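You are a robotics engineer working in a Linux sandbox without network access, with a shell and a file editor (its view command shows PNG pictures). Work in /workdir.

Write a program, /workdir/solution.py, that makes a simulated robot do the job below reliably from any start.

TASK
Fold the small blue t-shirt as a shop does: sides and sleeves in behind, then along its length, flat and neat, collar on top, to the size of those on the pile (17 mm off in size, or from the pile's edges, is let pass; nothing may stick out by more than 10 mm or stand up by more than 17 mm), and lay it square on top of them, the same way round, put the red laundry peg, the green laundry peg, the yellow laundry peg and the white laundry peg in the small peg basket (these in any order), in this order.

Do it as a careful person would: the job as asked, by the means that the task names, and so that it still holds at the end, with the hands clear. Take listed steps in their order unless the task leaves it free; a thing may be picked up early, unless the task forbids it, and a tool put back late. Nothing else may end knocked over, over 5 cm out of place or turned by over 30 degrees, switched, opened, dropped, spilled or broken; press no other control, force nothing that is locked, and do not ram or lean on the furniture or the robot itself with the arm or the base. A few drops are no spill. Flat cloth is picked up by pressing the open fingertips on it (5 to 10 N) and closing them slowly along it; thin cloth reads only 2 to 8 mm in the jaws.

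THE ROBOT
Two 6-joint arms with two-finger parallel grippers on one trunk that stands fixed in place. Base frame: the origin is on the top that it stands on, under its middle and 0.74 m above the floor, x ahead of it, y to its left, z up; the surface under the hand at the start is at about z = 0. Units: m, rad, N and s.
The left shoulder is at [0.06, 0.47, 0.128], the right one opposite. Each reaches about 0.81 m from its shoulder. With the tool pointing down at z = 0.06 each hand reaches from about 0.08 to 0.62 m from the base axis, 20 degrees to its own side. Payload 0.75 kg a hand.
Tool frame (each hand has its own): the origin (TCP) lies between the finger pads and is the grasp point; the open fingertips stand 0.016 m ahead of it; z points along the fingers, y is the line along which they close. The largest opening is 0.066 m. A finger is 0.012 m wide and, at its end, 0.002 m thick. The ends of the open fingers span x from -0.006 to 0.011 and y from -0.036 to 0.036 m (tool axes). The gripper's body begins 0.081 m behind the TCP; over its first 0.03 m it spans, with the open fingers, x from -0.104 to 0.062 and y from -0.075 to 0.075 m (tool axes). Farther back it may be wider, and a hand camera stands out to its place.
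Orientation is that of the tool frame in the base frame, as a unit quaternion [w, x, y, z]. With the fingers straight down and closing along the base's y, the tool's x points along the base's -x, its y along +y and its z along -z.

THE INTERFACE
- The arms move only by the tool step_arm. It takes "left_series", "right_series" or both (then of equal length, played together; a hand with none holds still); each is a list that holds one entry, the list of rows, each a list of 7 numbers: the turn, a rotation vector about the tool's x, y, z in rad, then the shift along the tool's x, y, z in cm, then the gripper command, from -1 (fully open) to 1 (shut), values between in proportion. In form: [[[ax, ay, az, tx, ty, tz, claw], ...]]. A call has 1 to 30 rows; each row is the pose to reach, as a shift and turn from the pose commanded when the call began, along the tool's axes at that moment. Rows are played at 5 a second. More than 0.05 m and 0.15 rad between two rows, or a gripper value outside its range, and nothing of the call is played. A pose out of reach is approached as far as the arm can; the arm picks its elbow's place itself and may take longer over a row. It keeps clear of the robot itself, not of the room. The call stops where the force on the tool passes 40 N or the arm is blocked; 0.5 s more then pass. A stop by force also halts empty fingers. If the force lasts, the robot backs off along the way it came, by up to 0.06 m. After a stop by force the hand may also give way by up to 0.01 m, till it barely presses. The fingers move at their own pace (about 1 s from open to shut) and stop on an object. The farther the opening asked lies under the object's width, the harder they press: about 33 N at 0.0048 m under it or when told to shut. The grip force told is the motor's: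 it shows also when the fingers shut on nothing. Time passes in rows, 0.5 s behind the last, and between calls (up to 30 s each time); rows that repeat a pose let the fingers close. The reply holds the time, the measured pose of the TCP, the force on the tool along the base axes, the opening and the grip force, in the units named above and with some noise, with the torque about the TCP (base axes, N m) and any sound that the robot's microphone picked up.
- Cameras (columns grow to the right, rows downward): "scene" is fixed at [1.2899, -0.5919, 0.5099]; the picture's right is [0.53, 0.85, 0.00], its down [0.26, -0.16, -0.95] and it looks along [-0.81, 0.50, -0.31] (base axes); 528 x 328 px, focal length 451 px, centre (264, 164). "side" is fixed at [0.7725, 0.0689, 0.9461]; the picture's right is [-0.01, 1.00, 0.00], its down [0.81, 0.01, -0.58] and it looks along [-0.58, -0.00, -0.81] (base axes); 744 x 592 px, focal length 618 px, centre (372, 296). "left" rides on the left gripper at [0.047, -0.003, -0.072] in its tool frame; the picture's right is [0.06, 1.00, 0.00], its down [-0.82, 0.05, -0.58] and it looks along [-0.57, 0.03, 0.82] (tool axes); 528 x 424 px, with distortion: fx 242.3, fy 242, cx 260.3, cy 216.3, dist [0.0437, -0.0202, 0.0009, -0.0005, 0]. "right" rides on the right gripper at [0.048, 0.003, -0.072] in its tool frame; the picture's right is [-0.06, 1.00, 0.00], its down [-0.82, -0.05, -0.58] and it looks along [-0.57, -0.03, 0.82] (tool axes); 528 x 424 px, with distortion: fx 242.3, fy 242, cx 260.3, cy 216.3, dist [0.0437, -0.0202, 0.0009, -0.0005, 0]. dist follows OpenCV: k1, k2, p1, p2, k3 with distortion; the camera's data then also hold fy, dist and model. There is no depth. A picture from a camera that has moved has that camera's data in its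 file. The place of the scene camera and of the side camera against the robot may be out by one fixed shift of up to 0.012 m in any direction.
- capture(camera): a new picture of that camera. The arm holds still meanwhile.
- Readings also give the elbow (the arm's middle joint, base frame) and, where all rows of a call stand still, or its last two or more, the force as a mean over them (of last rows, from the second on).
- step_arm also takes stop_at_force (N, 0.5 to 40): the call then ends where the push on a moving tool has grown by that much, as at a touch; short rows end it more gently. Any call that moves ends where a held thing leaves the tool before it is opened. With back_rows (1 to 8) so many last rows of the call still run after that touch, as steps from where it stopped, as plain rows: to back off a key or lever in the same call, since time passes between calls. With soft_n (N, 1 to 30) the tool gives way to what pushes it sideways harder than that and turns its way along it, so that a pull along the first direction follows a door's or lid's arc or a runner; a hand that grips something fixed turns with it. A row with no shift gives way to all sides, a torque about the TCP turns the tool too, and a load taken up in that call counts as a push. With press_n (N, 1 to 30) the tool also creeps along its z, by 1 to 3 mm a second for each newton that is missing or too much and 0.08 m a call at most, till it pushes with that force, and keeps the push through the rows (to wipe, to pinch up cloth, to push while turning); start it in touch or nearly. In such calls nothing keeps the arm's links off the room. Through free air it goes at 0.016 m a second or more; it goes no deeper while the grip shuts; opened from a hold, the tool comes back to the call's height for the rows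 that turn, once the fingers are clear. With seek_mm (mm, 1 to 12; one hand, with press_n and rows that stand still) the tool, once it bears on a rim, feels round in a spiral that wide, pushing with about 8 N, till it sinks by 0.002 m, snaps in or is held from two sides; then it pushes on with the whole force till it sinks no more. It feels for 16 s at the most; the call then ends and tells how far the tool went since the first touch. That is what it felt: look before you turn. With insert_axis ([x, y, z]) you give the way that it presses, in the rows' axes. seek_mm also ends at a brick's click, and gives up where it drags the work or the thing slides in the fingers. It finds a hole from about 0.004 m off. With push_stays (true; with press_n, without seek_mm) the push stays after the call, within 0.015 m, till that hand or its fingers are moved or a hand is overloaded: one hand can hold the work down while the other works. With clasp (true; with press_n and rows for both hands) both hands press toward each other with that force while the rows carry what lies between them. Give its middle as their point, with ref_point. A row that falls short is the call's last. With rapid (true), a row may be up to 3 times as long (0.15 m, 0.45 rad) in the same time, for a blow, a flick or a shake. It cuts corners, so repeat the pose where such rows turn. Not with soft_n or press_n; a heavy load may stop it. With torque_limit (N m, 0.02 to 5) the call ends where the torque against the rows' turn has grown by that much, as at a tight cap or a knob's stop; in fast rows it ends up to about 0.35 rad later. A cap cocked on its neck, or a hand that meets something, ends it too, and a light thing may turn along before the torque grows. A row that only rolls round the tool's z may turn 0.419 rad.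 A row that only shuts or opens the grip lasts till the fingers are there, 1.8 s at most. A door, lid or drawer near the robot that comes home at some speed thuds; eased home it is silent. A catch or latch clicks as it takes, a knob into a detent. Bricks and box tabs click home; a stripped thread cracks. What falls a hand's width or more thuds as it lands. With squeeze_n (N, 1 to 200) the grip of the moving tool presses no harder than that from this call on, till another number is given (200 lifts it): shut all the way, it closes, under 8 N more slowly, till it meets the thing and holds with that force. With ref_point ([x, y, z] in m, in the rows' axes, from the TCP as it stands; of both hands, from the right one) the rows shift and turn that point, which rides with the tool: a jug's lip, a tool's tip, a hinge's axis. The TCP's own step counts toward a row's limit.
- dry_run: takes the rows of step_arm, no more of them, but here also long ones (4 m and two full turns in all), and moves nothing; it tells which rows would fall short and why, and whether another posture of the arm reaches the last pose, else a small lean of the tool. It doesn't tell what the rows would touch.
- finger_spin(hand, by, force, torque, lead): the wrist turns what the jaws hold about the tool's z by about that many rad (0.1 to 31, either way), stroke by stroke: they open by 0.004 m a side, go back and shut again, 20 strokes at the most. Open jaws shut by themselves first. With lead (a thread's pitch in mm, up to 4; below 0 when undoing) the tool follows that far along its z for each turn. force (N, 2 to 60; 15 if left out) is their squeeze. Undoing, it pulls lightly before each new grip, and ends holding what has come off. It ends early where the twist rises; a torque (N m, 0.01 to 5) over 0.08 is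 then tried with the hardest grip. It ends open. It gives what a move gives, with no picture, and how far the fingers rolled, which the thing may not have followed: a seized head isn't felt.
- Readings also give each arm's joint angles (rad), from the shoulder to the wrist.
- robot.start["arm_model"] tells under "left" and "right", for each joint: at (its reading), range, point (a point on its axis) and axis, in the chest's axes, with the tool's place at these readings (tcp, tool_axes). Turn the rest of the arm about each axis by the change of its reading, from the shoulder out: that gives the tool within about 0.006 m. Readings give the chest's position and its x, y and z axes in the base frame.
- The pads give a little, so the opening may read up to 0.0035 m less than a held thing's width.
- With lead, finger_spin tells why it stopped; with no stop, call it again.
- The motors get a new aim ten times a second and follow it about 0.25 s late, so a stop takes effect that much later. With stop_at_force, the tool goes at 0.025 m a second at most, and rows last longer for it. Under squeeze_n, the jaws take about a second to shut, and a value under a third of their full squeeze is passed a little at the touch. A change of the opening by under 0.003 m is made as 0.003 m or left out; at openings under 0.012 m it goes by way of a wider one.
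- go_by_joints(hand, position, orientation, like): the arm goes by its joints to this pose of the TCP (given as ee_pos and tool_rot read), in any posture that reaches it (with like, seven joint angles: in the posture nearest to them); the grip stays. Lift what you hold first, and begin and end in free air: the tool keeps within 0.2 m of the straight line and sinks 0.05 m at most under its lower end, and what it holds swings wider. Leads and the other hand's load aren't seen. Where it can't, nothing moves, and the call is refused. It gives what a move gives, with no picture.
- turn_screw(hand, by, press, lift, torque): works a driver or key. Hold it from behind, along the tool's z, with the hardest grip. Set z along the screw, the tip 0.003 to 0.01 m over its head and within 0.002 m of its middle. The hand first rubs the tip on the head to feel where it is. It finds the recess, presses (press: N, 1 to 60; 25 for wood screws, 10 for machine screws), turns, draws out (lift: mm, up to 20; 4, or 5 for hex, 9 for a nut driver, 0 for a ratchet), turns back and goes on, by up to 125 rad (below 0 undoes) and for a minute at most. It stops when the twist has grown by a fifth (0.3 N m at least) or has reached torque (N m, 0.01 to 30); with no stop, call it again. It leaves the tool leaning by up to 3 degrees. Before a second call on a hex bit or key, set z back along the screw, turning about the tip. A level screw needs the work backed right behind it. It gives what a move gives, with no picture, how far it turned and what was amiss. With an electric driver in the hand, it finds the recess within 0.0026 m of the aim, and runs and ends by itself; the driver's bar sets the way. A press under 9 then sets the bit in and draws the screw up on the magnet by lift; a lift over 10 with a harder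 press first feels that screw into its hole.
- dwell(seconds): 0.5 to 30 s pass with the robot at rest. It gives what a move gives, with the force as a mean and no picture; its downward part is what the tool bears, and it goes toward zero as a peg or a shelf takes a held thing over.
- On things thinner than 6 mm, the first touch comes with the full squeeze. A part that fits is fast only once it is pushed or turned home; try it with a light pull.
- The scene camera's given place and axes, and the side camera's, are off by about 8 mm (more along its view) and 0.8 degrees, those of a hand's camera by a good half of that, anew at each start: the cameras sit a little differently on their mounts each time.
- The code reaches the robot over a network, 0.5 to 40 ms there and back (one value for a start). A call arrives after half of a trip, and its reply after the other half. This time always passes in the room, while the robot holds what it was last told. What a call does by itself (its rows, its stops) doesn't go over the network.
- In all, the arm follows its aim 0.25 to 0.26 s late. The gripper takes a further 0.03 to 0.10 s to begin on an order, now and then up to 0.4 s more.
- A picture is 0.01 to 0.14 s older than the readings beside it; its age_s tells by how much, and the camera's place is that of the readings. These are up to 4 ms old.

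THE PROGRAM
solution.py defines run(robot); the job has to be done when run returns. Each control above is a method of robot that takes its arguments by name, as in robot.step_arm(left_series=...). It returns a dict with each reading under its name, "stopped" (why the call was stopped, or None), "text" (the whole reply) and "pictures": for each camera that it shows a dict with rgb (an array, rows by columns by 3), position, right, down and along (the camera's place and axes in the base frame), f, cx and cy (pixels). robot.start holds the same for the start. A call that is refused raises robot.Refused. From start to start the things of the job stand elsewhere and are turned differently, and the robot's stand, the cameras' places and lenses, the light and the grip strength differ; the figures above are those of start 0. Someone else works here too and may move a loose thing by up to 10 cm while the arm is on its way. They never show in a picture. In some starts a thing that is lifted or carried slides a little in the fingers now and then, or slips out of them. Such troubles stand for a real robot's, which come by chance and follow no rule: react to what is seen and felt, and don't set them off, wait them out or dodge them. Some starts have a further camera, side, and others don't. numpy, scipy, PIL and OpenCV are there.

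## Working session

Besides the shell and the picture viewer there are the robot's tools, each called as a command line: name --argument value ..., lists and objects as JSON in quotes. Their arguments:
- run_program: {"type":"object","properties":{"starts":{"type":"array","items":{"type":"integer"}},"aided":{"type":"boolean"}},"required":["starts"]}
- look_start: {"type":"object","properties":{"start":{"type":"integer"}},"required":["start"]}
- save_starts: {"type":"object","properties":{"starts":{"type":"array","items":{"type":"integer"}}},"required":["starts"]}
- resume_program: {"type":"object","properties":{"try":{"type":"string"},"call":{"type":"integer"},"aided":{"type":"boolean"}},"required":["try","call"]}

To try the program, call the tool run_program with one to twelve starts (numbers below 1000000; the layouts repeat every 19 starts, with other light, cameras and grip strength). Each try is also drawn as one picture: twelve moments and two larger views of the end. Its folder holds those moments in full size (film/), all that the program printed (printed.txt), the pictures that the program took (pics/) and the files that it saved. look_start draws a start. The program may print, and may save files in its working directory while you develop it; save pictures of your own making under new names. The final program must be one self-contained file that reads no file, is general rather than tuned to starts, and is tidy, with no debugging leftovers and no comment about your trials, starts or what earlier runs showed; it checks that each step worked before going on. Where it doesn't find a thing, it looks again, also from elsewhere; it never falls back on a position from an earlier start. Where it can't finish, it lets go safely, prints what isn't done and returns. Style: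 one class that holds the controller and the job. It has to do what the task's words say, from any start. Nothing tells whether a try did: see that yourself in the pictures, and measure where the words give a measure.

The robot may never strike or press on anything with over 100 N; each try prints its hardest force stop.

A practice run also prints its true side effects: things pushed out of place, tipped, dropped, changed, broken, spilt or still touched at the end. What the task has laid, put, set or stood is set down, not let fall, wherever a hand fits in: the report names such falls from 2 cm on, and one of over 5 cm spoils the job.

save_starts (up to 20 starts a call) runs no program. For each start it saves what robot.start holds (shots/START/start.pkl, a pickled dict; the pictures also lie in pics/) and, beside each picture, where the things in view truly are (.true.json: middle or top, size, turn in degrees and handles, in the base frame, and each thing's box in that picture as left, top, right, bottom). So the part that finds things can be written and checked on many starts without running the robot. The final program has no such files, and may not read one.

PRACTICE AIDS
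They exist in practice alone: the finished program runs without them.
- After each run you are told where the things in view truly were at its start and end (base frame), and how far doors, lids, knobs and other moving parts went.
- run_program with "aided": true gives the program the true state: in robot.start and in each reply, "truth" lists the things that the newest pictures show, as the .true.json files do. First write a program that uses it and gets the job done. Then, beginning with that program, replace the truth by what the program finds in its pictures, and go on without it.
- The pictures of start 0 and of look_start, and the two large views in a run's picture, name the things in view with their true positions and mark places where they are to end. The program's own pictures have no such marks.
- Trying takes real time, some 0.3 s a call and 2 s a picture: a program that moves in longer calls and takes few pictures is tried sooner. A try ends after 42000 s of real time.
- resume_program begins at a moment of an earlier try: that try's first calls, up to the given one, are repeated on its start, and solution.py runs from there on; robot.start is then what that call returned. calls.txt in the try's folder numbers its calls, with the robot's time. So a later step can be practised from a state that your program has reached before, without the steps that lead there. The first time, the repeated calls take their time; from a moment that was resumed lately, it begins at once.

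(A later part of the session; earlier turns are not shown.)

```bash
cd /workdir; cat dev/parts/c_ctl.py
```

```text
class ShirtFolder:
    """Drives the two arms and does the job with them."""

    def __init__(self, robot):
        self.robot = robot
        self.reading = dict(robot.start)
        self.errors = {h: np.zeros(12) for h in HANDS}
        self.friction = {h: FRICTION for h in HANDS}
        self.sag = {h: SAG for h in HANDS}
        self.opening = {h: self.width(h) for h in HANDS}
        self.sent, self.aim, self.trim, self.joints, self.slack = {}, {}, {}, {}, {}
        self.gains, self.clear, self.stowed, self.deeper = {}, {}, [], 0
        self.front = self.table = self.middle_y = self.collar = None
        self.pile = self.pile_home = self.basket = self.basket_home = None
        for hand in HANDS:
            self.resync(hand)

    # ------------------------------------------------------------- readings

    def call(self, name, **arguments):
        reply = getattr(self.robot, name)(**arguments)
        self.reading.update(reply)
        return reply

    def read_pose(self, hand):
        w, x, y, z = self.reading[hand + "_tool_rot"]
        rot = Rot.from_quat([x, y, z, w])
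        return self.reading[hand + "_ee_pos"] + FINGERTIP * rot.apply(UP), rot

    def pose(self, hand):
        """Where the fingertips truly are, as far as the calibration tells."""
        return offset_pose(hand, *self.read_pose(hand), self.errors[hand][:6])

    def width(self, hand):
        return self.reading[hand + "_gripper_width"]

    def load(self, hand):
        return self.reading[hand + "_ft_force"][2]

    def holds(self, hand):
        return self.opening[hand] == 0 and self.width(hand) > 0.0005

    def check_grip(self, *hands):
        if not all(self.holds(h) for h in hands):
            raise Hitch("the fingers are empty")

    def resync(self, hand):
        """Command the pose that the hand has, so that later rows start from a known one."""
        self.sent[hand], self.aim[hand] = self.read_pose(hand), self.pose(hand)
        self.joints[hand] = joints_of(hand, *self.aim[hand])[0]
        self.trim[hand], self.slack[hand] = np.zeros(6), np.zeros(6)
        with suppress(self.robot.Refused):
            self.call("go_by_joints", hand=hand, position=list(self.reading[hand + "_ee_pos"]),
                      orientation=list(self.reading[hand + "_tool_rot"]), like=list(self.reading[hand + "_joint angles"]))

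    # --------------------------------------------------------------- motion

    def follow(self, *steps, speed=0.036, hold=0, trimmed=False, **options):
        """Play steps, each {hand: (position, rotation, opening)}; what is None or left out stays.
        A step may also give its own "speed", its least number of "rows", and "ramp" for fingers
        that move along with it. With `trimmed`, the misses noted by `note_miss` are made up for."""
        hands = [h for h in HANDS if any(h in step for step in steps)]
        scale = 3 if options.get("rapid") else 1
        rows = [{h: (*self.aim[h], self.opening[h]) for h in hands}]
        for step in steps:
            rows += rows_to(rows[-1], step, step.get("speed", speed), 0.11 * scale)
        for h in hands:
            self.trim[h] *= trimmed
            self.aim[h] = rows[-1][h][:2]
        commands = [{h: self.sent[h] for h in hands}]
        for row in rows[1:] + rows[-1:] * hold:
            commands += split(commands[-1], {h: (*self.command_for(h, *row[h][:2]), row[h][2]) for h in hands}, scale)
        del commands[0]
        while commands:
            far = [any((self.sent[h][1].inv() * row[h][1]).magnitude() > 2.6 for h in hands) for row in commands[:30]]
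            count = (far + [True]).index(True)
            self.send(commands[:count], options)
            del commands[:count]

    def send(self, commands, options):
        series = {h: [] for h in commands[0]}
        for row in commands:
            for h, (to, turned, opening) in row.items():
                p, rot = self.sent[h]
                shift = rot.inv().apply(to - FINGERTIP * turned.apply(UP) - p) + FINGERTIP * UP
                series[h].append([*(rot.inv() * turned).as_rotvec().tolist(), *(100 * shift).tolist(), claw(opening)])
        reply = self.call("step_arm", **{h + "_series": [rows] for h, rows in series.items()}, **options)
        for h, (to, turned, opening) in commands[-1].items():
            self.sent[h], self.opening[h] = (to, turned), opening
        if reply["stopped"] or "out of reach" in reply["text"]:
            short = max(np.linalg.norm(self.sent[h][0] - self.read_pose(h)[0]) for h in series)
            aims = dict(self.aim)
            for h in series:
                self.resync(h)
            if reply["stopped"] or short > 0.03:
                self.opening.update({h: 0 if self.reading[h + "_gripper_force"] > 5 else self.width(h) for h in series})
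                raise Hitch(f"the move ended early ({reply['stopped'] or 'out of reach'})")
            self.aim = aims

    def command_for(self, hand, p, rot):
        """The command that brings the hand to a pose despite joint offsets, sag and friction."""
        p, rot = p + self.trim[hand][:3], Rot.from_rotvec(self.trim[hand][3:]) * rot
        q, limit = joints_of(hand, p, rot)[0], self.friction[hand]
        self.slack[hand] = np.clip(self.slack[hand] + 3 * (q - self.joints[hand]), -limit, limit)
        self.joints[hand] = q
        return offset_pose(hand, p, rot, self.slack[hand] + self.sag[hand] - self.errors[hand][:6])

    def note_miss(self, hands):
        """Note by how much each hand has missed its aim, for the trimmed moves that follow."""
        for h in hands:
            (p, rot), (now, turned) = self.aim[h], self.pose(h)
            miss = np.r_[p - now, (rot * turned.inv()).as_rotvec()]
            self.trim[h] = np.clip(self.trim[h] + miss, *np.outer([-1, 1], [0.02] * 3 + [0.05] * 3))

    def moved(self, hands, shift, opening=None):
        """A step that shifts hands from where they are aimed."""
        return {h: (self.aim[h][0] + shift, None, opening) for h in hands}

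    def travel(self, goals, hold=1):
        """Take empty hands quickly through free air, rising first where they are low."""
        rises = {h: (at(self.aim[h][0] - 0.05 * self.aim[h][1].apply(UP), 0.12),) for h in goals if self.aim[h][0][2] < 0.085}
        self.follow(*([rises] if rises else []), goals, speed=0.07, hold=hold, rapid=True)

    def touch_down(self, poses, opening, force):
        """Set the open fingertips on the table at these poses, pressing with about this force."""
        self.travel({h: (p + 0.03 * UP - rot.apply(0.065 * UP), rot, opening) for h, (p, rot) in poses.items()}, hold=0)
        self.follow({h: (p + 0.03 * UP,) for h, (p, _) in poses.items()}, speed=0.025, hold=1)
        self.note_miss(poses)
        free = {h: self.load(h) for h in poses}
        self.follow(self.moved(poses, -0.03 * UP), speed=0.015, trimmed=True)
        for _ in range(3):
            lack = {h: force - (self.load(h) - free[h]) for h in poses}
            if max(lack.values()) < 0.4 * force:
                break
            self.follow({h: (self.aim[h][0] - UP * np.clip(lack[h] / STIFFNESS, 0, 0.004),) for h in poses}, trimmed=True)

    def pinch(self, grips, opening=0.034):
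        """Pinch up the cloth at {hand: (position, rotation, side)}. With a side, the finger
        opposite it stays on the spot and the other sweeps the cloth's edge in from that side."""
        sweeps = {}
        for h, (_, rot, side) in grips.items():
            line = rot.apply([0, 1, 0])
            sweeps[h] = line * np.sign(line[:2] @ side) / 2
        self.touch_down({h: (p + sweeps[h] * opening, rot) for h, (p, rot, _) in grips.items()}, opening, 8)
        spots = {h: self.aim[h][0] - sweeps[h] * opening for h in grips}
        rows = 4 if any(map(np.any, sweeps.values())) else 1
        self.follow({**{h: (spots[h] + sweeps[h] * 0.013, None, 0.013) for h in grips}, "rows": rows, "ramp": True},
                    {h: (spots[h] + sweeps[h] * 0.004, None, 0) for h in grips},
                    {**{h: (spots[h] + 0.004 * UP,) for h in grips}, "rows": 2},
                    {**{h: (at(spots[h], 0.012),) for h in grips}, "rows": 2}, trimmed=True)
        self.deeper = 0 if all(map(self.holds, grips)) else min(self.deeper + 0.008, 0.016)
        self.check_grip(*grips)

    def release(self, hands, away):
        """Let go of cloth that trails from the fingers, and draw them back from it."""
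        self.follow(self.moved(hands, 0.004 * UP, 0.018), {**self.moved(hands, at(0.022 * away, 0.024)), "rows": 2},
                    self.moved(hands, at(0.028 * away, 0.09)), trimmed=True)

    def let_go(self):
        """Bring what the hands hold back over the table, set it down and lift them clear."""
        full = [h for h in HANDS if self.holds(h)]
        if any(self.aim[h][0][0] > self.front - 0.03 for h in full):
            with suppress(Hitch):
                self.follow({h: easy_pose(h, np.clip(self.aim[h][0], (0, -1, 0.1), (0.2, 1, 0.2))) for h in full})
        high = [h for h in full if self.holds(h) and self.aim[h][0][2] > 0.02]
        if high:
            with suppress(Hitch):
                self.follow({h: easy_pose(h, at(self.aim[h][0], min(self.aim[h][0][2], 0.1)), *attitude(self.aim[h][1])) for h in high})
                self.follow({h: (at(self.aim[h][0], 0.01),) for h in high}, speed=0.01, stop_at_force=15)
        with suppress(Hitch):
            self.follow({h: (self.aim[h][0] + 0.003 * UP, None, max(self.opening[h], self.width(h) + 0.016)) for h in HANDS},
                        {h: (at(self.aim[h][0], max(self.aim[h][0][2], 0.1)),) for h in HANDS})

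    def attempt(self, step, *arguments, tries=4):
        """Do a step, and again if it goes wrong."""
        for left in reversed(range(tries)):
            try:
                return step(*arguments)
            except Hitch as hitch:
                print(f"{step.__name__}: {hitch}")
                self.let_go()
                if not left or isinstance(hitch, Spoilt):
                    raise

    # -------------------------------------------------------------- looking

    def capture(self, hand):
        picture = self.call("capture", camera=hand)["pictures"][hand]
        p, rot = self.read_pose(hand)
        axes = np.stack([picture[k] for k in ("right", "down", "along")], 1)
        view = {k: picture[k] for k in ("rgb", "f", "fy", "cx", "cy", "dist")}
        view.update(hand=hand, joints=joints_of(hand, p, rot)[0], lens=rot.inv().apply(picture["position"] - p),
                    mount=rot.inv().as_matrix() @ axes)
        return view

    def placed(self, view):
        """The view with its camera put where the calibration has it."""
        e = self.errors[view["hand"]]
        p, rot = pose_of(view["hand"], view["joints"] + e[:6])
        return dict(view, position=p + rot.apply(view["lens"] + e[6:9]), clear=self.clear[view["hand"]],
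                    axes=(rot * Rot.from_rotvec(e[9:])).as_matrix() @ view["mount"])

    def look(self, hand):
        return balanced(self.placed(self.capture(hand)), self.gains[hand])

    def survey(self):
        """Views of the table from both hands, high above it."""
        self.travel({h: viewpoint(h, *OVERLOOK) for h in HANDS}, hold=2)
        return [self.look(h) for h in HANDS]

    def peek(self, hand, spot, height, yaw=None):
        """A view of one spot from close above it."""
        yaw = bearing(hand, spot) if yaw is None else yaw
        self.travel({hand: (*easy_pose(hand, at(spot - (0.3 * height - 0.02) * direction(yaw), height), yaw), FULL_OPENING)}, hold=2)
        return self.look(hand)

    def inspect(self, spot, floor=0.0):
        """Views of a spot from four places close above it."""
        self.stand_by(RIGHT)
        yaw = np.clip(bearing(LEFT, spot), -60, 0)
        return [self.peek(LEFT, spot + rotated(np.array(offset), yaw), 0.26 + floor, yaw)
                for offset in ((0.06, 0), (0.01, 0.07), (-0.03, 0), (0.01, -0.07))]

    def stand_by(self, hand):
        self.travel({hand: viewpoint(hand, *STAND_BY)}, hold=0)

    def calibrate(self):
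        """Find each arm's joint offsets, friction and camera mount from overlapping views of the table."""
        views, lags = [], {h: [] for h in HANDS}
        self.travel({h: viewpoint(h, *STAND_BY) for h in HANDS})
        for stop in TOUR:
            self.follow({h: viewpoint(h, *stop) for h in HANDS}, hold=2)
            for h in HANDS:
                views.append(self.capture(h))
                lags[h].append((self.slack[h] / self.friction[h], self.joints[h] - self.errors[h][:6] - views[-1]["joints"]))
        for h in HANDS:
            friction, sag = fit_lag(*np.array(lags[h]).transpose(1, 2, 0))
            self.friction[h], self.sag[h] = np.maximum(self.friction[h] + friction, 0.3 * FRICTION), self.sag[h] + sag
            self.clear[h] = clear_of_fingers([v for v in views if v["hand"] == h])
            self.gains[h] = colour_cast([self.placed(v) for v in views if v["hand"] == h])
        views = [balanced(self.placed(v), self.gains[v["hand"]]) for v in views]
        errors = np.zeros(24)
        for gate, scales in ((0.11, (40, 20, 10, 5, 3, 2, 2)), (0.04, (3, 2, 1.5, 1, 1, 1))):
            pairs, rays = match_views([self.placed(v) for v in views], gate)
            if len(pairs) < 200:
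                raise Hitch("the hand cameras show too little of the table")
            errors, misfit = fit_arms(views, pairs, rays, errors, scales)
            self.errors = dict(zip(HANDS, errors.reshape(2, 12)))
        if misfit > 2:
            raise Hitch("the views do not agree")
        self.aim = {h: self.pose(h) for h in HANDS}
        self.front = front_edge(mosaic([self.placed(v) for v in views], 0))
        self.table = (MAP_X[:, None] < self.front + 0.03) & (MAP_Y > -0.56)
```

```bash
cd /workdir; cat dev/parts/a_geo.py; cat dev/devx.py
```

```text
"""Fold the blue t-shirt, lay it on the pile, then put the pegs in the basket."""

from contextlib import suppress

import cv2
import numpy as np
from scipy import ndimage
from scipy.spatial.transform import Rotation as Rot

# The robot. Hand positions are those of the fingertips; angles are in degrees, joints in radians.
LEFT, RIGHT = "left", "right"
HANDS = (LEFT, RIGHT)
SIDE = {LEFT: 1, RIGHT: -1}
SHOULDER = {h: np.array([0.06, 0.47 * SIDE[h], 0.128]) for h in HANDS}
FINGERTIP = 0.016
UPPER_ARM, FOREARM, HAND_LENGTH = 0.306, 0.300, 0.1997 + FINGERTIP
FRICTION = np.array([0.004, 0.015, 0.008, 0.003, 0.004, 0.006])  # how far each joint trails
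SAG = np.array([0, 0.008, 0.004, 0, 0.008, 0])
STIFFNESS = 2500  # N/m at the fingertips
FULL_OPENING = 0.066
MOST_ROLL = 125
MAST_RADIUS = 0.03
HAND_BALLS = np.array([[0, 0.055, -0.11, 0.026], [0, -0.055, -0.11, 0.026], [-0.075, 0, -0.115, 0.034],
                       [0.045, 0, -0.10, 0.02], [0, 0, -0.12, 0.04], [0, 0, -0.17, 0.04], [0, 0, -0.216, 0.04]])
UP = np.array([0.0, 0.0, 1.0])
DOWN = Rot.from_matrix(np.diag([-1.0, 1.0, -1.0]))

# Poses for looking, as x, y, z, roll and outward lean of the left hand; the right hand mirrors them.
OVERLOOK = (0.27, 0.20, 0.44, 158, 44)
STAND_BY = (0.30, 0.36, 0.265, 0, 0)
TOUR = ((0.30, 0.22, 0.265, 0, 0), (0.25, 0.25, 0.175, -20, -12), (0.28, 0.18, 0.185, -80, 10),
        (0.33, 0.35, 0.285, -150, 20), (0.245, 0.175, 0.385, -158, 32), (0.36, 0.20, 0.185, -158, 10),
        (0.38, 0.42, 0.245, -60, 0), (0.30, 0.18, 0.285, 70, 10), (0.34, 0.15, 0.175, 100, 15),
        (0.255, 0.165, 0.225, 158, 35), (0.30, 0.34, 0.345, 158, 25), (0.245, 0.195, 0.405, 158, 32))

# The top view of the table: rows run along x, columns along y.
CELL = 0.0015
MAP_X = np.arange(-0.20, 0.68, CELL)
MAP_Y = np.arange(-0.66, 0.78, CELL)
WOOD = np.array([150.0, 110.0, 75.0])  # every picture is balanced so that the table has this colour
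WICKER = np.array([153.0, 116.0, 66.0])

# The shirt, measured along it from the hem (s) and across it from its middle (t).
HALF_SHIRT = np.array([(0, 0.158), (0.26, 0.158), (0.25, 0.18), (0.335, 0.232), (0.39, 0.15), (0.436, 0.05)])
SHIRT = np.vstack([HALF_SHIRT, [(0.428, 0)], HALF_SHIRT[::-1] * (1, -1)])
SHIRT_LENGTH = 0.436
PILE_SIZE, PILE_TOP, PILE_EDGE = np.array([0.229, 0.189]), 0.042, 0.033
PACKET_SIZE = np.array([0.224, 0.184])

# How it is handled.
MOST_MOVES = 22
BITE = 0.021  # how much of an edge a pinch takes
FOLD_LINE = 0.092
FOLD_BULGE, LENGTH_SLACK = 0.003, 0.045  # the cloth that the rounding of the folds uses up
TURN_GRIPS = (0.045, 0.405)
SHOULDER_GRIP = 0.392
SCOOP, SCOOP_LEAN, SCOOP_INSET = 0.028, 30, 0.036
PUSH_LEANS = (30, 34, 26, 38, 22, 42, 46, 50, 18)

# Pegs and basket, and where they wait while the shirt needs the room.
PEG_LENGTH, PEG_WIDTH, PEG_TOP = 0.076, 0.016, 0.013
PEG_COLOURS = {"red": (0.88, -0.22), "green": (-0.3, -0.53), "yellow": (0.25, -0.92), "white": (0.06, -0.11)}
PEG_LIMIT = -0.372
BASKET_RADIUS, BASKET_TOP, BASKET_FLOOR = 0.093, 0.05, 0.006
BASKET_PARK, BASKET_LANE = np.array([-0.08, -0.21]), np.array([0.06, -0.21])


class Hitch(Exception):
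    """A step has not worked; it may when tried again."""


class Spoilt(Hitch):
    """The folding has to start afresh."""


# ---------------------------------------------------------------- geometry

def unit(v):
    return np.asarray(v, float) / max(np.linalg.norm(v), 1e-9)


def heading(v):
    return np.degrees(np.arctan2(v[1], v[0]))


def direction(degrees):
    return np.stack([np.cos(np.radians(degrees)), np.sin(np.radians(degrees))], -1)


def wrap(degrees, period=360):
    return (degrees + period / 2) % period - period / 2


def at(xy, z):
    return np.array([xy[0], xy[1], z], float)


def frame_of(origin, angle, mirror=1):
    """A frame on the table: its rows are the two axes and the origin."""
    return np.array([direction(angle), mirror * direction(angle + 90), origin])


def on(frame, s, t):
    return np.multiply.outer(s, frame[0]) + np.multiply.outer(t, frame[1]) + frame[2]


def local(frame, xy):
    return (xy - frame[2]) @ frame[:2].T


def corners(frame, size):
    return on(frame, *(np.array([[1, 1, -1, -1], [1, -1, -1, 1]]) * size[:, None] / 2))


def rotated(v, angle):
    return v @ frame_of((0, 0), angle)[:2]


def bearing(hand, p):
    """Heading of a point as seen from the hand's shoulder."""
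    return heading(np.asarray(p[:2]) - SHOULDER[hand][:2])


def tool(yaw, lean=(0, 0)):
    """Fingers down and closing across `yaw`, then pointed aside by the vector `lean`."""
    tilt = np.asarray(lean, float) @ [[0, -1, 0], [1, 0, 0]]
    return Rot.from_rotvec(tilt, degrees=True) * Rot.from_rotvec(np.multiply.outer(yaw, UP), degrees=True) * DOWN


def attitude(rot):
    """The yaw and the lean that `tool` makes this rotation from."""
    z = rot.apply(UP)
    lean = np.degrees(np.arccos(np.clip(-z[2], -1, 1))) * unit(z[:2])
    return (tool(0, lean).inv() * rot).as_rotvec(degrees=True)[2] * -1, lean


def stance_of(hand, p, rot):
    """Roll, outward lean and sideways lean against the arm's own plane."""
    own, (yaw, lean) = bearing(hand, p), attitude(rot)
    return np.array([wrap(yaw - own), *local(frame_of((0, 0), own), lean)])


def from_stance(hand, p, stance):
    own = bearing(hand, p)
    return tool(own + stance[0], on(frame_of((0, 0), own), stance[1], stance[2]))


def joints_of(hand, p, rot):
    """The six joint angles of one or many poses, and the wrist's distance from the shoulder."""
    w = p - HAND_LENGTH * rot.apply(UP) - SHOULDER[hand]
    span = np.linalg.norm(w, axis=-1)
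    d = np.clip(span, 0.05, UPPER_ARM + FOREARM - 1e-4)
    waist, rise = np.arctan2(w[..., 1], w[..., 0]), np.arctan2(w[..., 2], np.hypot(w[..., 0], w[..., 1]))
    upper = rise + np.arccos((d * d + UPPER_ARM ** 2 - FOREARM ** 2) / (2 * d * UPPER_ARM))
    fore = rise - np.arccos((d * d + FOREARM ** 2 - UPPER_ARM ** 2) / (2 * d * FOREARM))
    m = (Rot.from_euler("ZY", np.stack([waist, -fore], -1)).inv() * rot * Rot.from_euler("y", -np.pi / 2)).as_matrix()
    twist, roll = np.arctan2(m[..., 1, 0], -m[..., 2, 0]), np.arctan2(m[..., 0, 1], m[..., 0, 2])
    return np.stack([waist, upper, fore - upper, twist, np.arccos(np.clip(m[..., 0, 0], -1, 1)), roll], -1), span


def pose_of(hand, q):
    """The pose for one or many sets of joint angles."""
    waist, upper, elbow, twist, pitch, roll = np.asarray(q).T
    fore = upper + elbow
    r = UPPER_ARM * np.cos(upper) + FOREARM * np.cos(fore)
    z = UPPER_ARM * np.sin(upper) + FOREARM * np.sin(fore)
    rot = (Rot.from_euler("ZY", np.stack([waist, -fore], -1))
           * Rot.from_euler("XYX", np.stack([twist, pitch, roll], -1)) * Rot.from_euler("y", np.pi / 2))
    wrist = SHOULDER[hand] + np.stack([r * np.cos(waist), r * np.sin(waist), z], -1)
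    return wrist + HAND_LENGTH * rot.apply(UP), rot


def offset_pose(hand, p, rot, offsets):
    """The pose that results when the joints are turned on by small offsets."""
    q = joints_of(hand, p, rot)[0]
    moved, turned = pose_of(hand, q + offsets)
    return p + moved - pose_of(hand, q)[0], turned


def balls_of(p, rot):
    """Centres of the balls that stand for the hand's bulk."""
    return p + np.einsum("...ij,bj->...bi", rot.as_matrix(), HAND_BALLS[:, :3])


def strain(hand, p, rots):
    """By about how many metres poses exceed the arm's reach or come too near mast and table."""
    q, span = joints_of(hand, p, rots)
    balls, radii = balls_of(p, rots), HAND_BALLS[:, 3]
    wrist, shoulder = balls[..., -1, :2], SHOULDER[hand][:2]
    share = np.clip(-(wrist - shoulder) @ shoulder / ((wrist - shoulder) ** 2).sum(-1), 0, 1)
    excess = [span - 0.575, 0.2 - span, 0.1 * (0.3 - q[..., 4]), 0.1 * (q[..., 4] - 2.05),
              0.1 * (abs(q[..., 3]) - 1.35), 0.1 * (abs(q[..., 5]) - 2.5), 0.1 * (q[..., 1] - 2.2),
              (radii + MAST_RADIUS + 0.015 - np.hypot(balls[..., 0], balls[..., 1])).max(-1),
              0.045 + MAST_RADIUS - np.linalg.norm(shoulder + share[..., None] * (wrist - shoulder), axis=-1),
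              (radii + np.where(balls[..., 0] - radii < 0.015, BASKET_TOP + 0.008, 0.002) - balls[..., 2]).max(-1)]
    return np.maximum(excess, 0).sum(0)


def easy_pose(hand, p, yaw=None, lean=(0, 0)):
    """The pose at p nearest to the wanted yaw and lean that the arm can take."""
    p, own = np.asarray(p, float), bearing(hand, p)
    yaw = own + (0 if yaw is None else np.clip(wrap(yaw - own), -MOST_ROLL, MOST_ROLL))
    if not strain(hand, p, tool(yaw, lean)):
        return p, tool(yaw, lean)
    turn, size, way = (a.ravel() for a in np.meshgrid([0, -20, 20, -45, 45], np.arange(0, 91, 5), np.arange(0, 360, 20)))
    rots = tool(np.clip(yaw + turn, own - MOST_ROLL, own + MOST_ROLL), lean + size[:, None] * direction(own + way))
    return p, rots[int(np.argmin(size + 1.2 * abs(turn) + 5000 * strain(hand, p, rots)))]


def level_pose(hand, spot, yaw, leeway, lean=0):
    """A pose that sets both fingertips level on a spot of the table, turned by no more than
    `leeway` from `yaw` and leaned about the closing line; None if the arm has none."""
    turn, tilt = (a.ravel() for a in np.meshgrid(np.linspace(-leeway, leeway, 13), np.arange(-30, 51, 4)))
    rots = tool(yaw + turn, tilt[:, None] * direction(yaw + turn))
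    excess = strain(hand, at(spot, 0.008), rots) + (abs(wrap(yaw + turn - bearing(hand, spot))) > MOST_ROLL)
    best = int(np.argmin(abs(tilt - lean) + abs(turn) + 1e5 * excess))
    return None if excess[best] else (touching(spot, rots[best]), rots[best])


def touching(spot, rot, z=0.0):
    """The hand's position when the fingertips' lowest edge lies on a spot."""
    edge = rot.apply([1, 0, 0])
    return at(spot, z) - edge * np.clip(0.0025 - 0.06 * edge[2], -0.006, 0.011)


def claw(opening):
    return float(np.clip(1 - 2 * opening / FULL_OPENING, -1, 1))



def viewpoint(hand, x, y, z, roll, lean):
    p = np.array([x, y * SIDE[hand], z])
    return p, from_stance(hand, p, (roll * SIDE[hand], lean, 0)), FULL_OPENING


def rows_to(begin, step, speed, turn):
    """Rows from `begin` to the goals of one step, all hands arriving together."""
    end = {h: [old if new is None else new for old, new in zip(begin[h], (*step.get(h, ()), None, None, None))] for h in begin}
    stances = {h: (stance_of(h, *begin[h][:2]), stance_of(h, *end[h][:2])) for h in begin}

    def between(h, f):
        p = begin[h][0] + f * (end[h][0] - begin[h][0])
        rot = from_stance(h, p, stances[h][0] + f * (stances[h][1] - stances[h][0]))
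        return p, rot, begin[h][2] + f * (end[h][2] - begin[h][2]) if step.get("ramp") else end[h][2]

    count = max(step.get("rows", 1), *(int(np.ceil(np.linalg.norm(end[h][0] - begin[h][0]) / speed - 0.01)) for h in begin))
    while True:
        rows = [{h: between(h, k / count) for h in begin} for k in range(count + 1)]
        widest = max((a[h][1].inv() * b[h][1]).magnitude() for h in begin for a, b in zip(rows, rows[1:]))
        if widest <= turn:
            return rows[1:]
        count = max(count + 1, int(count * widest / turn))


def split(last, row, scale):
    """The row, in as many parts as the limit on a row's length asks for."""
    turns = {h: (last[h][1].inv() * row[h][1]).as_rotvec() for h in row}
    size = max(max(np.linalg.norm(row[h][0] - last[h][0]) / 0.047, np.linalg.norm(turns[h]) / 0.145) for h in row)
    count = max(1, int(np.ceil(size / scale)))
    return [{h: (last[h][0] + f * (row[h][0] - last[h][0]), last[h][1] * Rot.from_rotvec(f * turns[h]), row[h][2])
             for h in row} for f in np.arange(1, count + 1) / count]


def fit_lag(senses, lags):
    """For each joint, the part of its lag that goes with the sense of its last move, and the steady part."""
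    return np.array([np.linalg.solve([[s @ s + 1, s.sum()], [s.sum(), len(s) + 1]], [s @ d, d.sum()])
                     for s, d in zip(senses, lags)]).T


def steady_turn(frame, shift, turn, shares):
    """Frames along the arc that shifts a frame and turns it by an angle."""
    return [frame_of(frame[2] + f * rotated(shift, (f - 1) * turn / 2), heading(frame[0]) + f * turn) for f in shares]


def push_plan(pile, goal, way):
    """The frames that a push takes the pile through toward a goal, and the point to push at.
    The push goes along `way`, one of the pile's own axes, and can steer it only so far."""
    across, depth, angle = rotated(way, 90), abs(way) @ PILE_SIZE / 2, heading(pile[0])
    shift, onward = goal[2] - pile[2], way @ goal[:2]
    turn = np.clip(wrap(heading(goal[0]) - angle), *np.array([-300, 300]) * (shift @ onward))
    slant = np.clip(wrap(heading(shift) - heading(way) - angle - turn / 2), -27, 27)
    course = rotated(way, angle + turn / 2 + slant)
    length, room = shift @ onward / (course @ onward), abs(across) @ PILE_SIZE / 2 - 0.07
    offset = np.clip(-0.0064 * np.radians(turn) / length - depth * np.tan(np.radians(slant)), -room, room)
    return steady_turn(pile, length * course, turn, np.linspace(0, 1, 2 + int(length / 0.03))), offset * across - (depth + 0.005) * way


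def pushing_poses(hand, frames, point, way, flip):
    """The hand's poses for a push, from just before the pile and as far as the arm can follow."""
    poses = []
    for frame, gap in [(frames[0], 0.028)] + [(frame, 0) for frame in frames]:
        ahead, p = way @ frame[:2], at(on(frame, *(point - gap * way)), 0.01)
        rots = tool(np.full(len(PUSH_LEANS), heading(ahead) + flip), np.outer(PUSH_LEANS, ahead))
        easy = np.flatnonzero(strain(hand, p, rots) == 0)
        if not len(easy):
            break
        poses.append((p, rots[int(easy[0])]))
    return poses


def bar(middle, angle):
    """Points along a peg."""
    return middle + np.linspace(-0.5, 0.5, 9)[:, None] * PEG_LENGTH * direction(angle)


def free_place(bars, front):
    """A place and heading at the table's right end that keeps a finger's room from these pegs."""
    for y, angle, margin in ((-0.475, 90, 0.03), (-0.395, 0, 0.055)):
        for x in np.arange(0.24, front - margin, 0.005):
            spot = np.array([x, y])
            if np.linalg.norm(bar(spot, angle)[:, None] - np.vstack(bars), axis=2).min() > 0.035:
                return spot, angle
    raise Hitch("there is no room to lay a peg aside")


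def peg_pose(spot, angle):
    """The right hand's pose for taking a peg."""
    own = bearing(RIGHT, spot)
    yaw = own + wrap(angle - own, 180)
    p, rot = easy_pose(RIGHT, at(spot, 0.005), yaw)
    return p + 0.012 * abs(rot.apply([0, 1, 0])[2]) * UP, rot


def turned_to(spot, rot, angle):
    """The right hand's rotation turned about the upright by an angle, or by half a turn
    more or less where that suits the arm better."""
    rots = Rot.from_rotvec(np.outer(angle + np.array([0, 180]), UP), degrees=True) * rot
    p = at(spot, 0.02)
    return rots[int(np.argmin(abs(joints_of(RIGHT, p, rots)[0][:, 5]) + 100 * strain(RIGHT, p, rots)))]


"""development wrapper: logging, recording, truth"""
import sys,os,re,time,pickle,traceback
sys.path.insert(0,'/workdir/dev')
import core
from core import *
np.set_printoptions(precision=3,suppress=True,linewidth=200)
def mm(v): return str(np.round(np.asarray(v,float)*1000).astype(int).tolist()).replace(', ',',')
SNAP_AFTER=('lay_out','hang_out','fold_second_side','turn_strip','fold_length','lay_on_pile','fetch_pile','return_pile','smooth','make_room','stow_pegs','let_go','square_up')
TRACE=SNAP_AFTER+('calibrate','locate_pile','move_basket','clear_pegs','locate_pegs','pick_peg','set_peg_down','spread_shirt','next_hold','fold_line_hold','see_strip','see_packet','pinch','locate_basket','push_pile')
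class Dev(ShirtFolder):
    def __init__(s,robot):
        s.out=sys.stdout; sys.stdout=open('log.txt','w',buffering=1); s.f=open('rec.stream','wb')
        s.T={}; s.n=0; s.count={}; s.side='side' in robot.start.get('pictures',{}); s.t0=time.time(); s.story=[]
        m=re.search(r'(\d+)_start(\d+)',os.getcwd()); s.runno,s.start=int(m.group(1)),int(m.group(2))
        if 'left_ee_pos' not in robot.start: robot.start.update(robot.dwell(seconds=.5)); s.n+=1
        s.note(robot.start); s.T0=dict(s.T); super().__init__(robot)
        for name in TRACE:
            if hasattr(s,name): setattr(s,name,s.traced(name,getattr(s,name)))
    def traced(s,name,f):
        def g(*a,**k):
            s.count[name]=i=s.count.get(name,0)+1
            if name not in('locate_basket',): print(f'>> {name}{i} t={s.reading.get("clock")} real={time.time()-s.t0:.0f} #{s.n}', s.brief(a) if name not in('next_hold','hang_out') else '')
            try: r=f(*a,**k)
            except Exception as e:
                print(f'!! {name}{i}: {type(e).__name__} {e}')
                if not getattr(e,'told',0): s.story.append(f'!{name}:{e}'); e.told=1; s.snap(f'x{len(s.story)}')
                raise
            if r is not None and name!='locate_basket': print(f'<< {name}{i}',s.brief(r))
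            if name=='next_hold': s.story.append(r[0])
            if name in SNAP_AFTER:
                if name not in('lay_out','hang_out','let_go'): s.story.append(name[:8])
                s.snap(f'{name}{i}')
            return r
        g.__name__=name
        return g
    def brief(s,x):
        if isinstance(x,dict): return '{'+' '.join(f'{k}:{s.brief(v)}' for k,v in x.items())+'}'
        if isinstance(x,(tuple,list)): return '('+' '.join(map(s.brief,x))+')'
        if isinstance(x,Rot): y,l=attitude(x); return f'yaw{y:.0f}lean{np.round(l).astype(int).tolist()}'
        if isinstance(x,np.ndarray) and x.shape==(len(MAP_X),len(MAP_Y)) and x.dtype!=bool: return 'heights'+mm(np.nanpercentile(x,[10,50,90,99,100]))
        if callable(x): return x.__name__
        if isinstance(x,np.ndarray): return f'frame{mm(x[2])}@{heading(x[0]):.1f}' if x.shape==(3,2) else mm(x) if x.size<8 else f'array{x.shape}'
        if isinstance(x,float): return f'{x:.3f}'
        return str(x)
    def note(s,r):
        for t in r.get('truth',[]) or []:
            if 'centre' in t: s.T[t['name']]=t
    def call(s,name,**k):
        t=time.time(); r=super().call(name,**k); s.note(r); s.n+=1
        if name!='capture':
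            print('#%d'%s.n,name[:4],'t',r.get('clock'),'r%.0f'%(time.time()-t),r['stopped'] or '','OOR' if 'out of reach' in r['text'] else '',' '.join(a for a in k if 'series' not in a and name=='step_arm'),
              *[f"| {h[0]} {mm(s.pose(h)[0])} e{mm(s.pose(h)[0]-s.aim[h][0])} F{r[h+'_ft_force']} w{r[h+'_gripper_width']*1000:.1f}".replace(', ',',') for h in HANDS if h+'_series' in k], r.get('sound') or '')
            if r['stopped'] or 'out of reach' in r['text']: print('TEXT',r['text'][:400].replace('\n',' '))
        return r
    def put(s,**d): pickle.dump(dict(d,n=s.n,truth=dict(s.T)),s.f); s.f.flush()
    def look(s,h):
        v=super().look(h); s.put(cam='view',tag=str(s.n),pic=v); return v
    def see_shirt(s,*a,**k):
        views,mask=super().see_shirt(*a,**k); s.count['see']=i=s.count.get('see',0)+1
        s.put(cam='mask',tag=f'see{i}',mask=np.packbits(mask),views=len(views)); print(f'see{i} #{s.n} area {area(mask):.4f}'); s.snap(f'see{i}',quiet=True); return views,mask
    def snap(s,tag,quiet=False):
        c='side' if s.side else 'scene'
        s.put(cam='side',tag=tag,pic=s.call('capture',camera=c)['pictures'][c])
        t=s.T.get('small blue t-shirt')
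        if not quiet: print('#%d'%s.n,'SNAP',tag,'' if not t else f"c{mm(t['centre'])} top{t.get('top_z')} open{t.get('lies_open')} oc{mm(t.get('own_corners',0))} n{t.get('neck')}".replace(', ',','))
    def inspect(s,spot,floor=0.):
        s.count['insp']=i=s.count.get('insp',0)+1; tag=('stack' if floor else 'packet')+str(i)
        s.put(cam='mark',tag=tag); v=super().inspect(spot,floor); s.put(cam='mark',tag='end'); s.snap(tag,quiet=True); s.measure(tag,floor); return v
    def measure(s,tag,floor):
        t=s.T.get('small blue t-shirt'); y=s.T.get('folded yellow t-shirt'); c=s.T.get('folded cream t-shirt')
        if not t: return
        if y and floor:
            f=frame_of(y['centre'][:2],y['yaw']-90); print('ONPILE',tag,mm(local(f,np.array(t['corners'])[:,:2])),'neck',mm(local(f,np.array(t['neck'][:2]))),'top',t['top_z'],'yellow',y['centre'],y['yaw'],'cream',c and (mm(local(f,np.array(c['centre'][:2]))),c['yaw']-y['yaw']))
        else: print('CORNERS',tag,mm(t['corners']),'top',t['top_z'])
    def close_views(s,tag,spot,hand=LEFT):
        s.put(cam='mark',tag=tag)
        own=bearing(hand,spot); yaw=own if hand==RIGHT or spot[1]<.25 else 0
        for d in ((0,0),(.07,0),(0.03,.07),(0.03,-.07)): s.peek(hand,spot+rotated(np.array(d),yaw),.25,yaw)
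        s.put(cam='mark',tag='end'); s.snap(tag); t=s.T['small blue t-shirt']; y=s.T.get('folded yellow t-shirt')
        if y and spot[1]>.25: print('ONPILE',tag,mm(local(frame_of(y['centre'][:2],y['yaw']-90),np.array(t['corners'])[:,:2])),'top',t['top_z'],'yellow',y['centre'],y['yaw'])
        else: print('CORNERS',tag,mm(t['corners']),'top',t['top_z'])
    def state(s): return {k:getattr(s,k) for k in('errors','friction','sag','gains','clear','front','pile','middle_y','collar','basket','basket_home','table')}
    def go(s,f):
        try: f()
        except Exception: traceback.print_exc(file=sys.stdout)
        finally:
            s.put(cam='state',tag='state',state=s.state()); s.f.close()
            print(' '.join(s.story)[-600:],f't={s.reading.get("clock")} real={time.time()-s.t0:.0f}',file=s.out)
```

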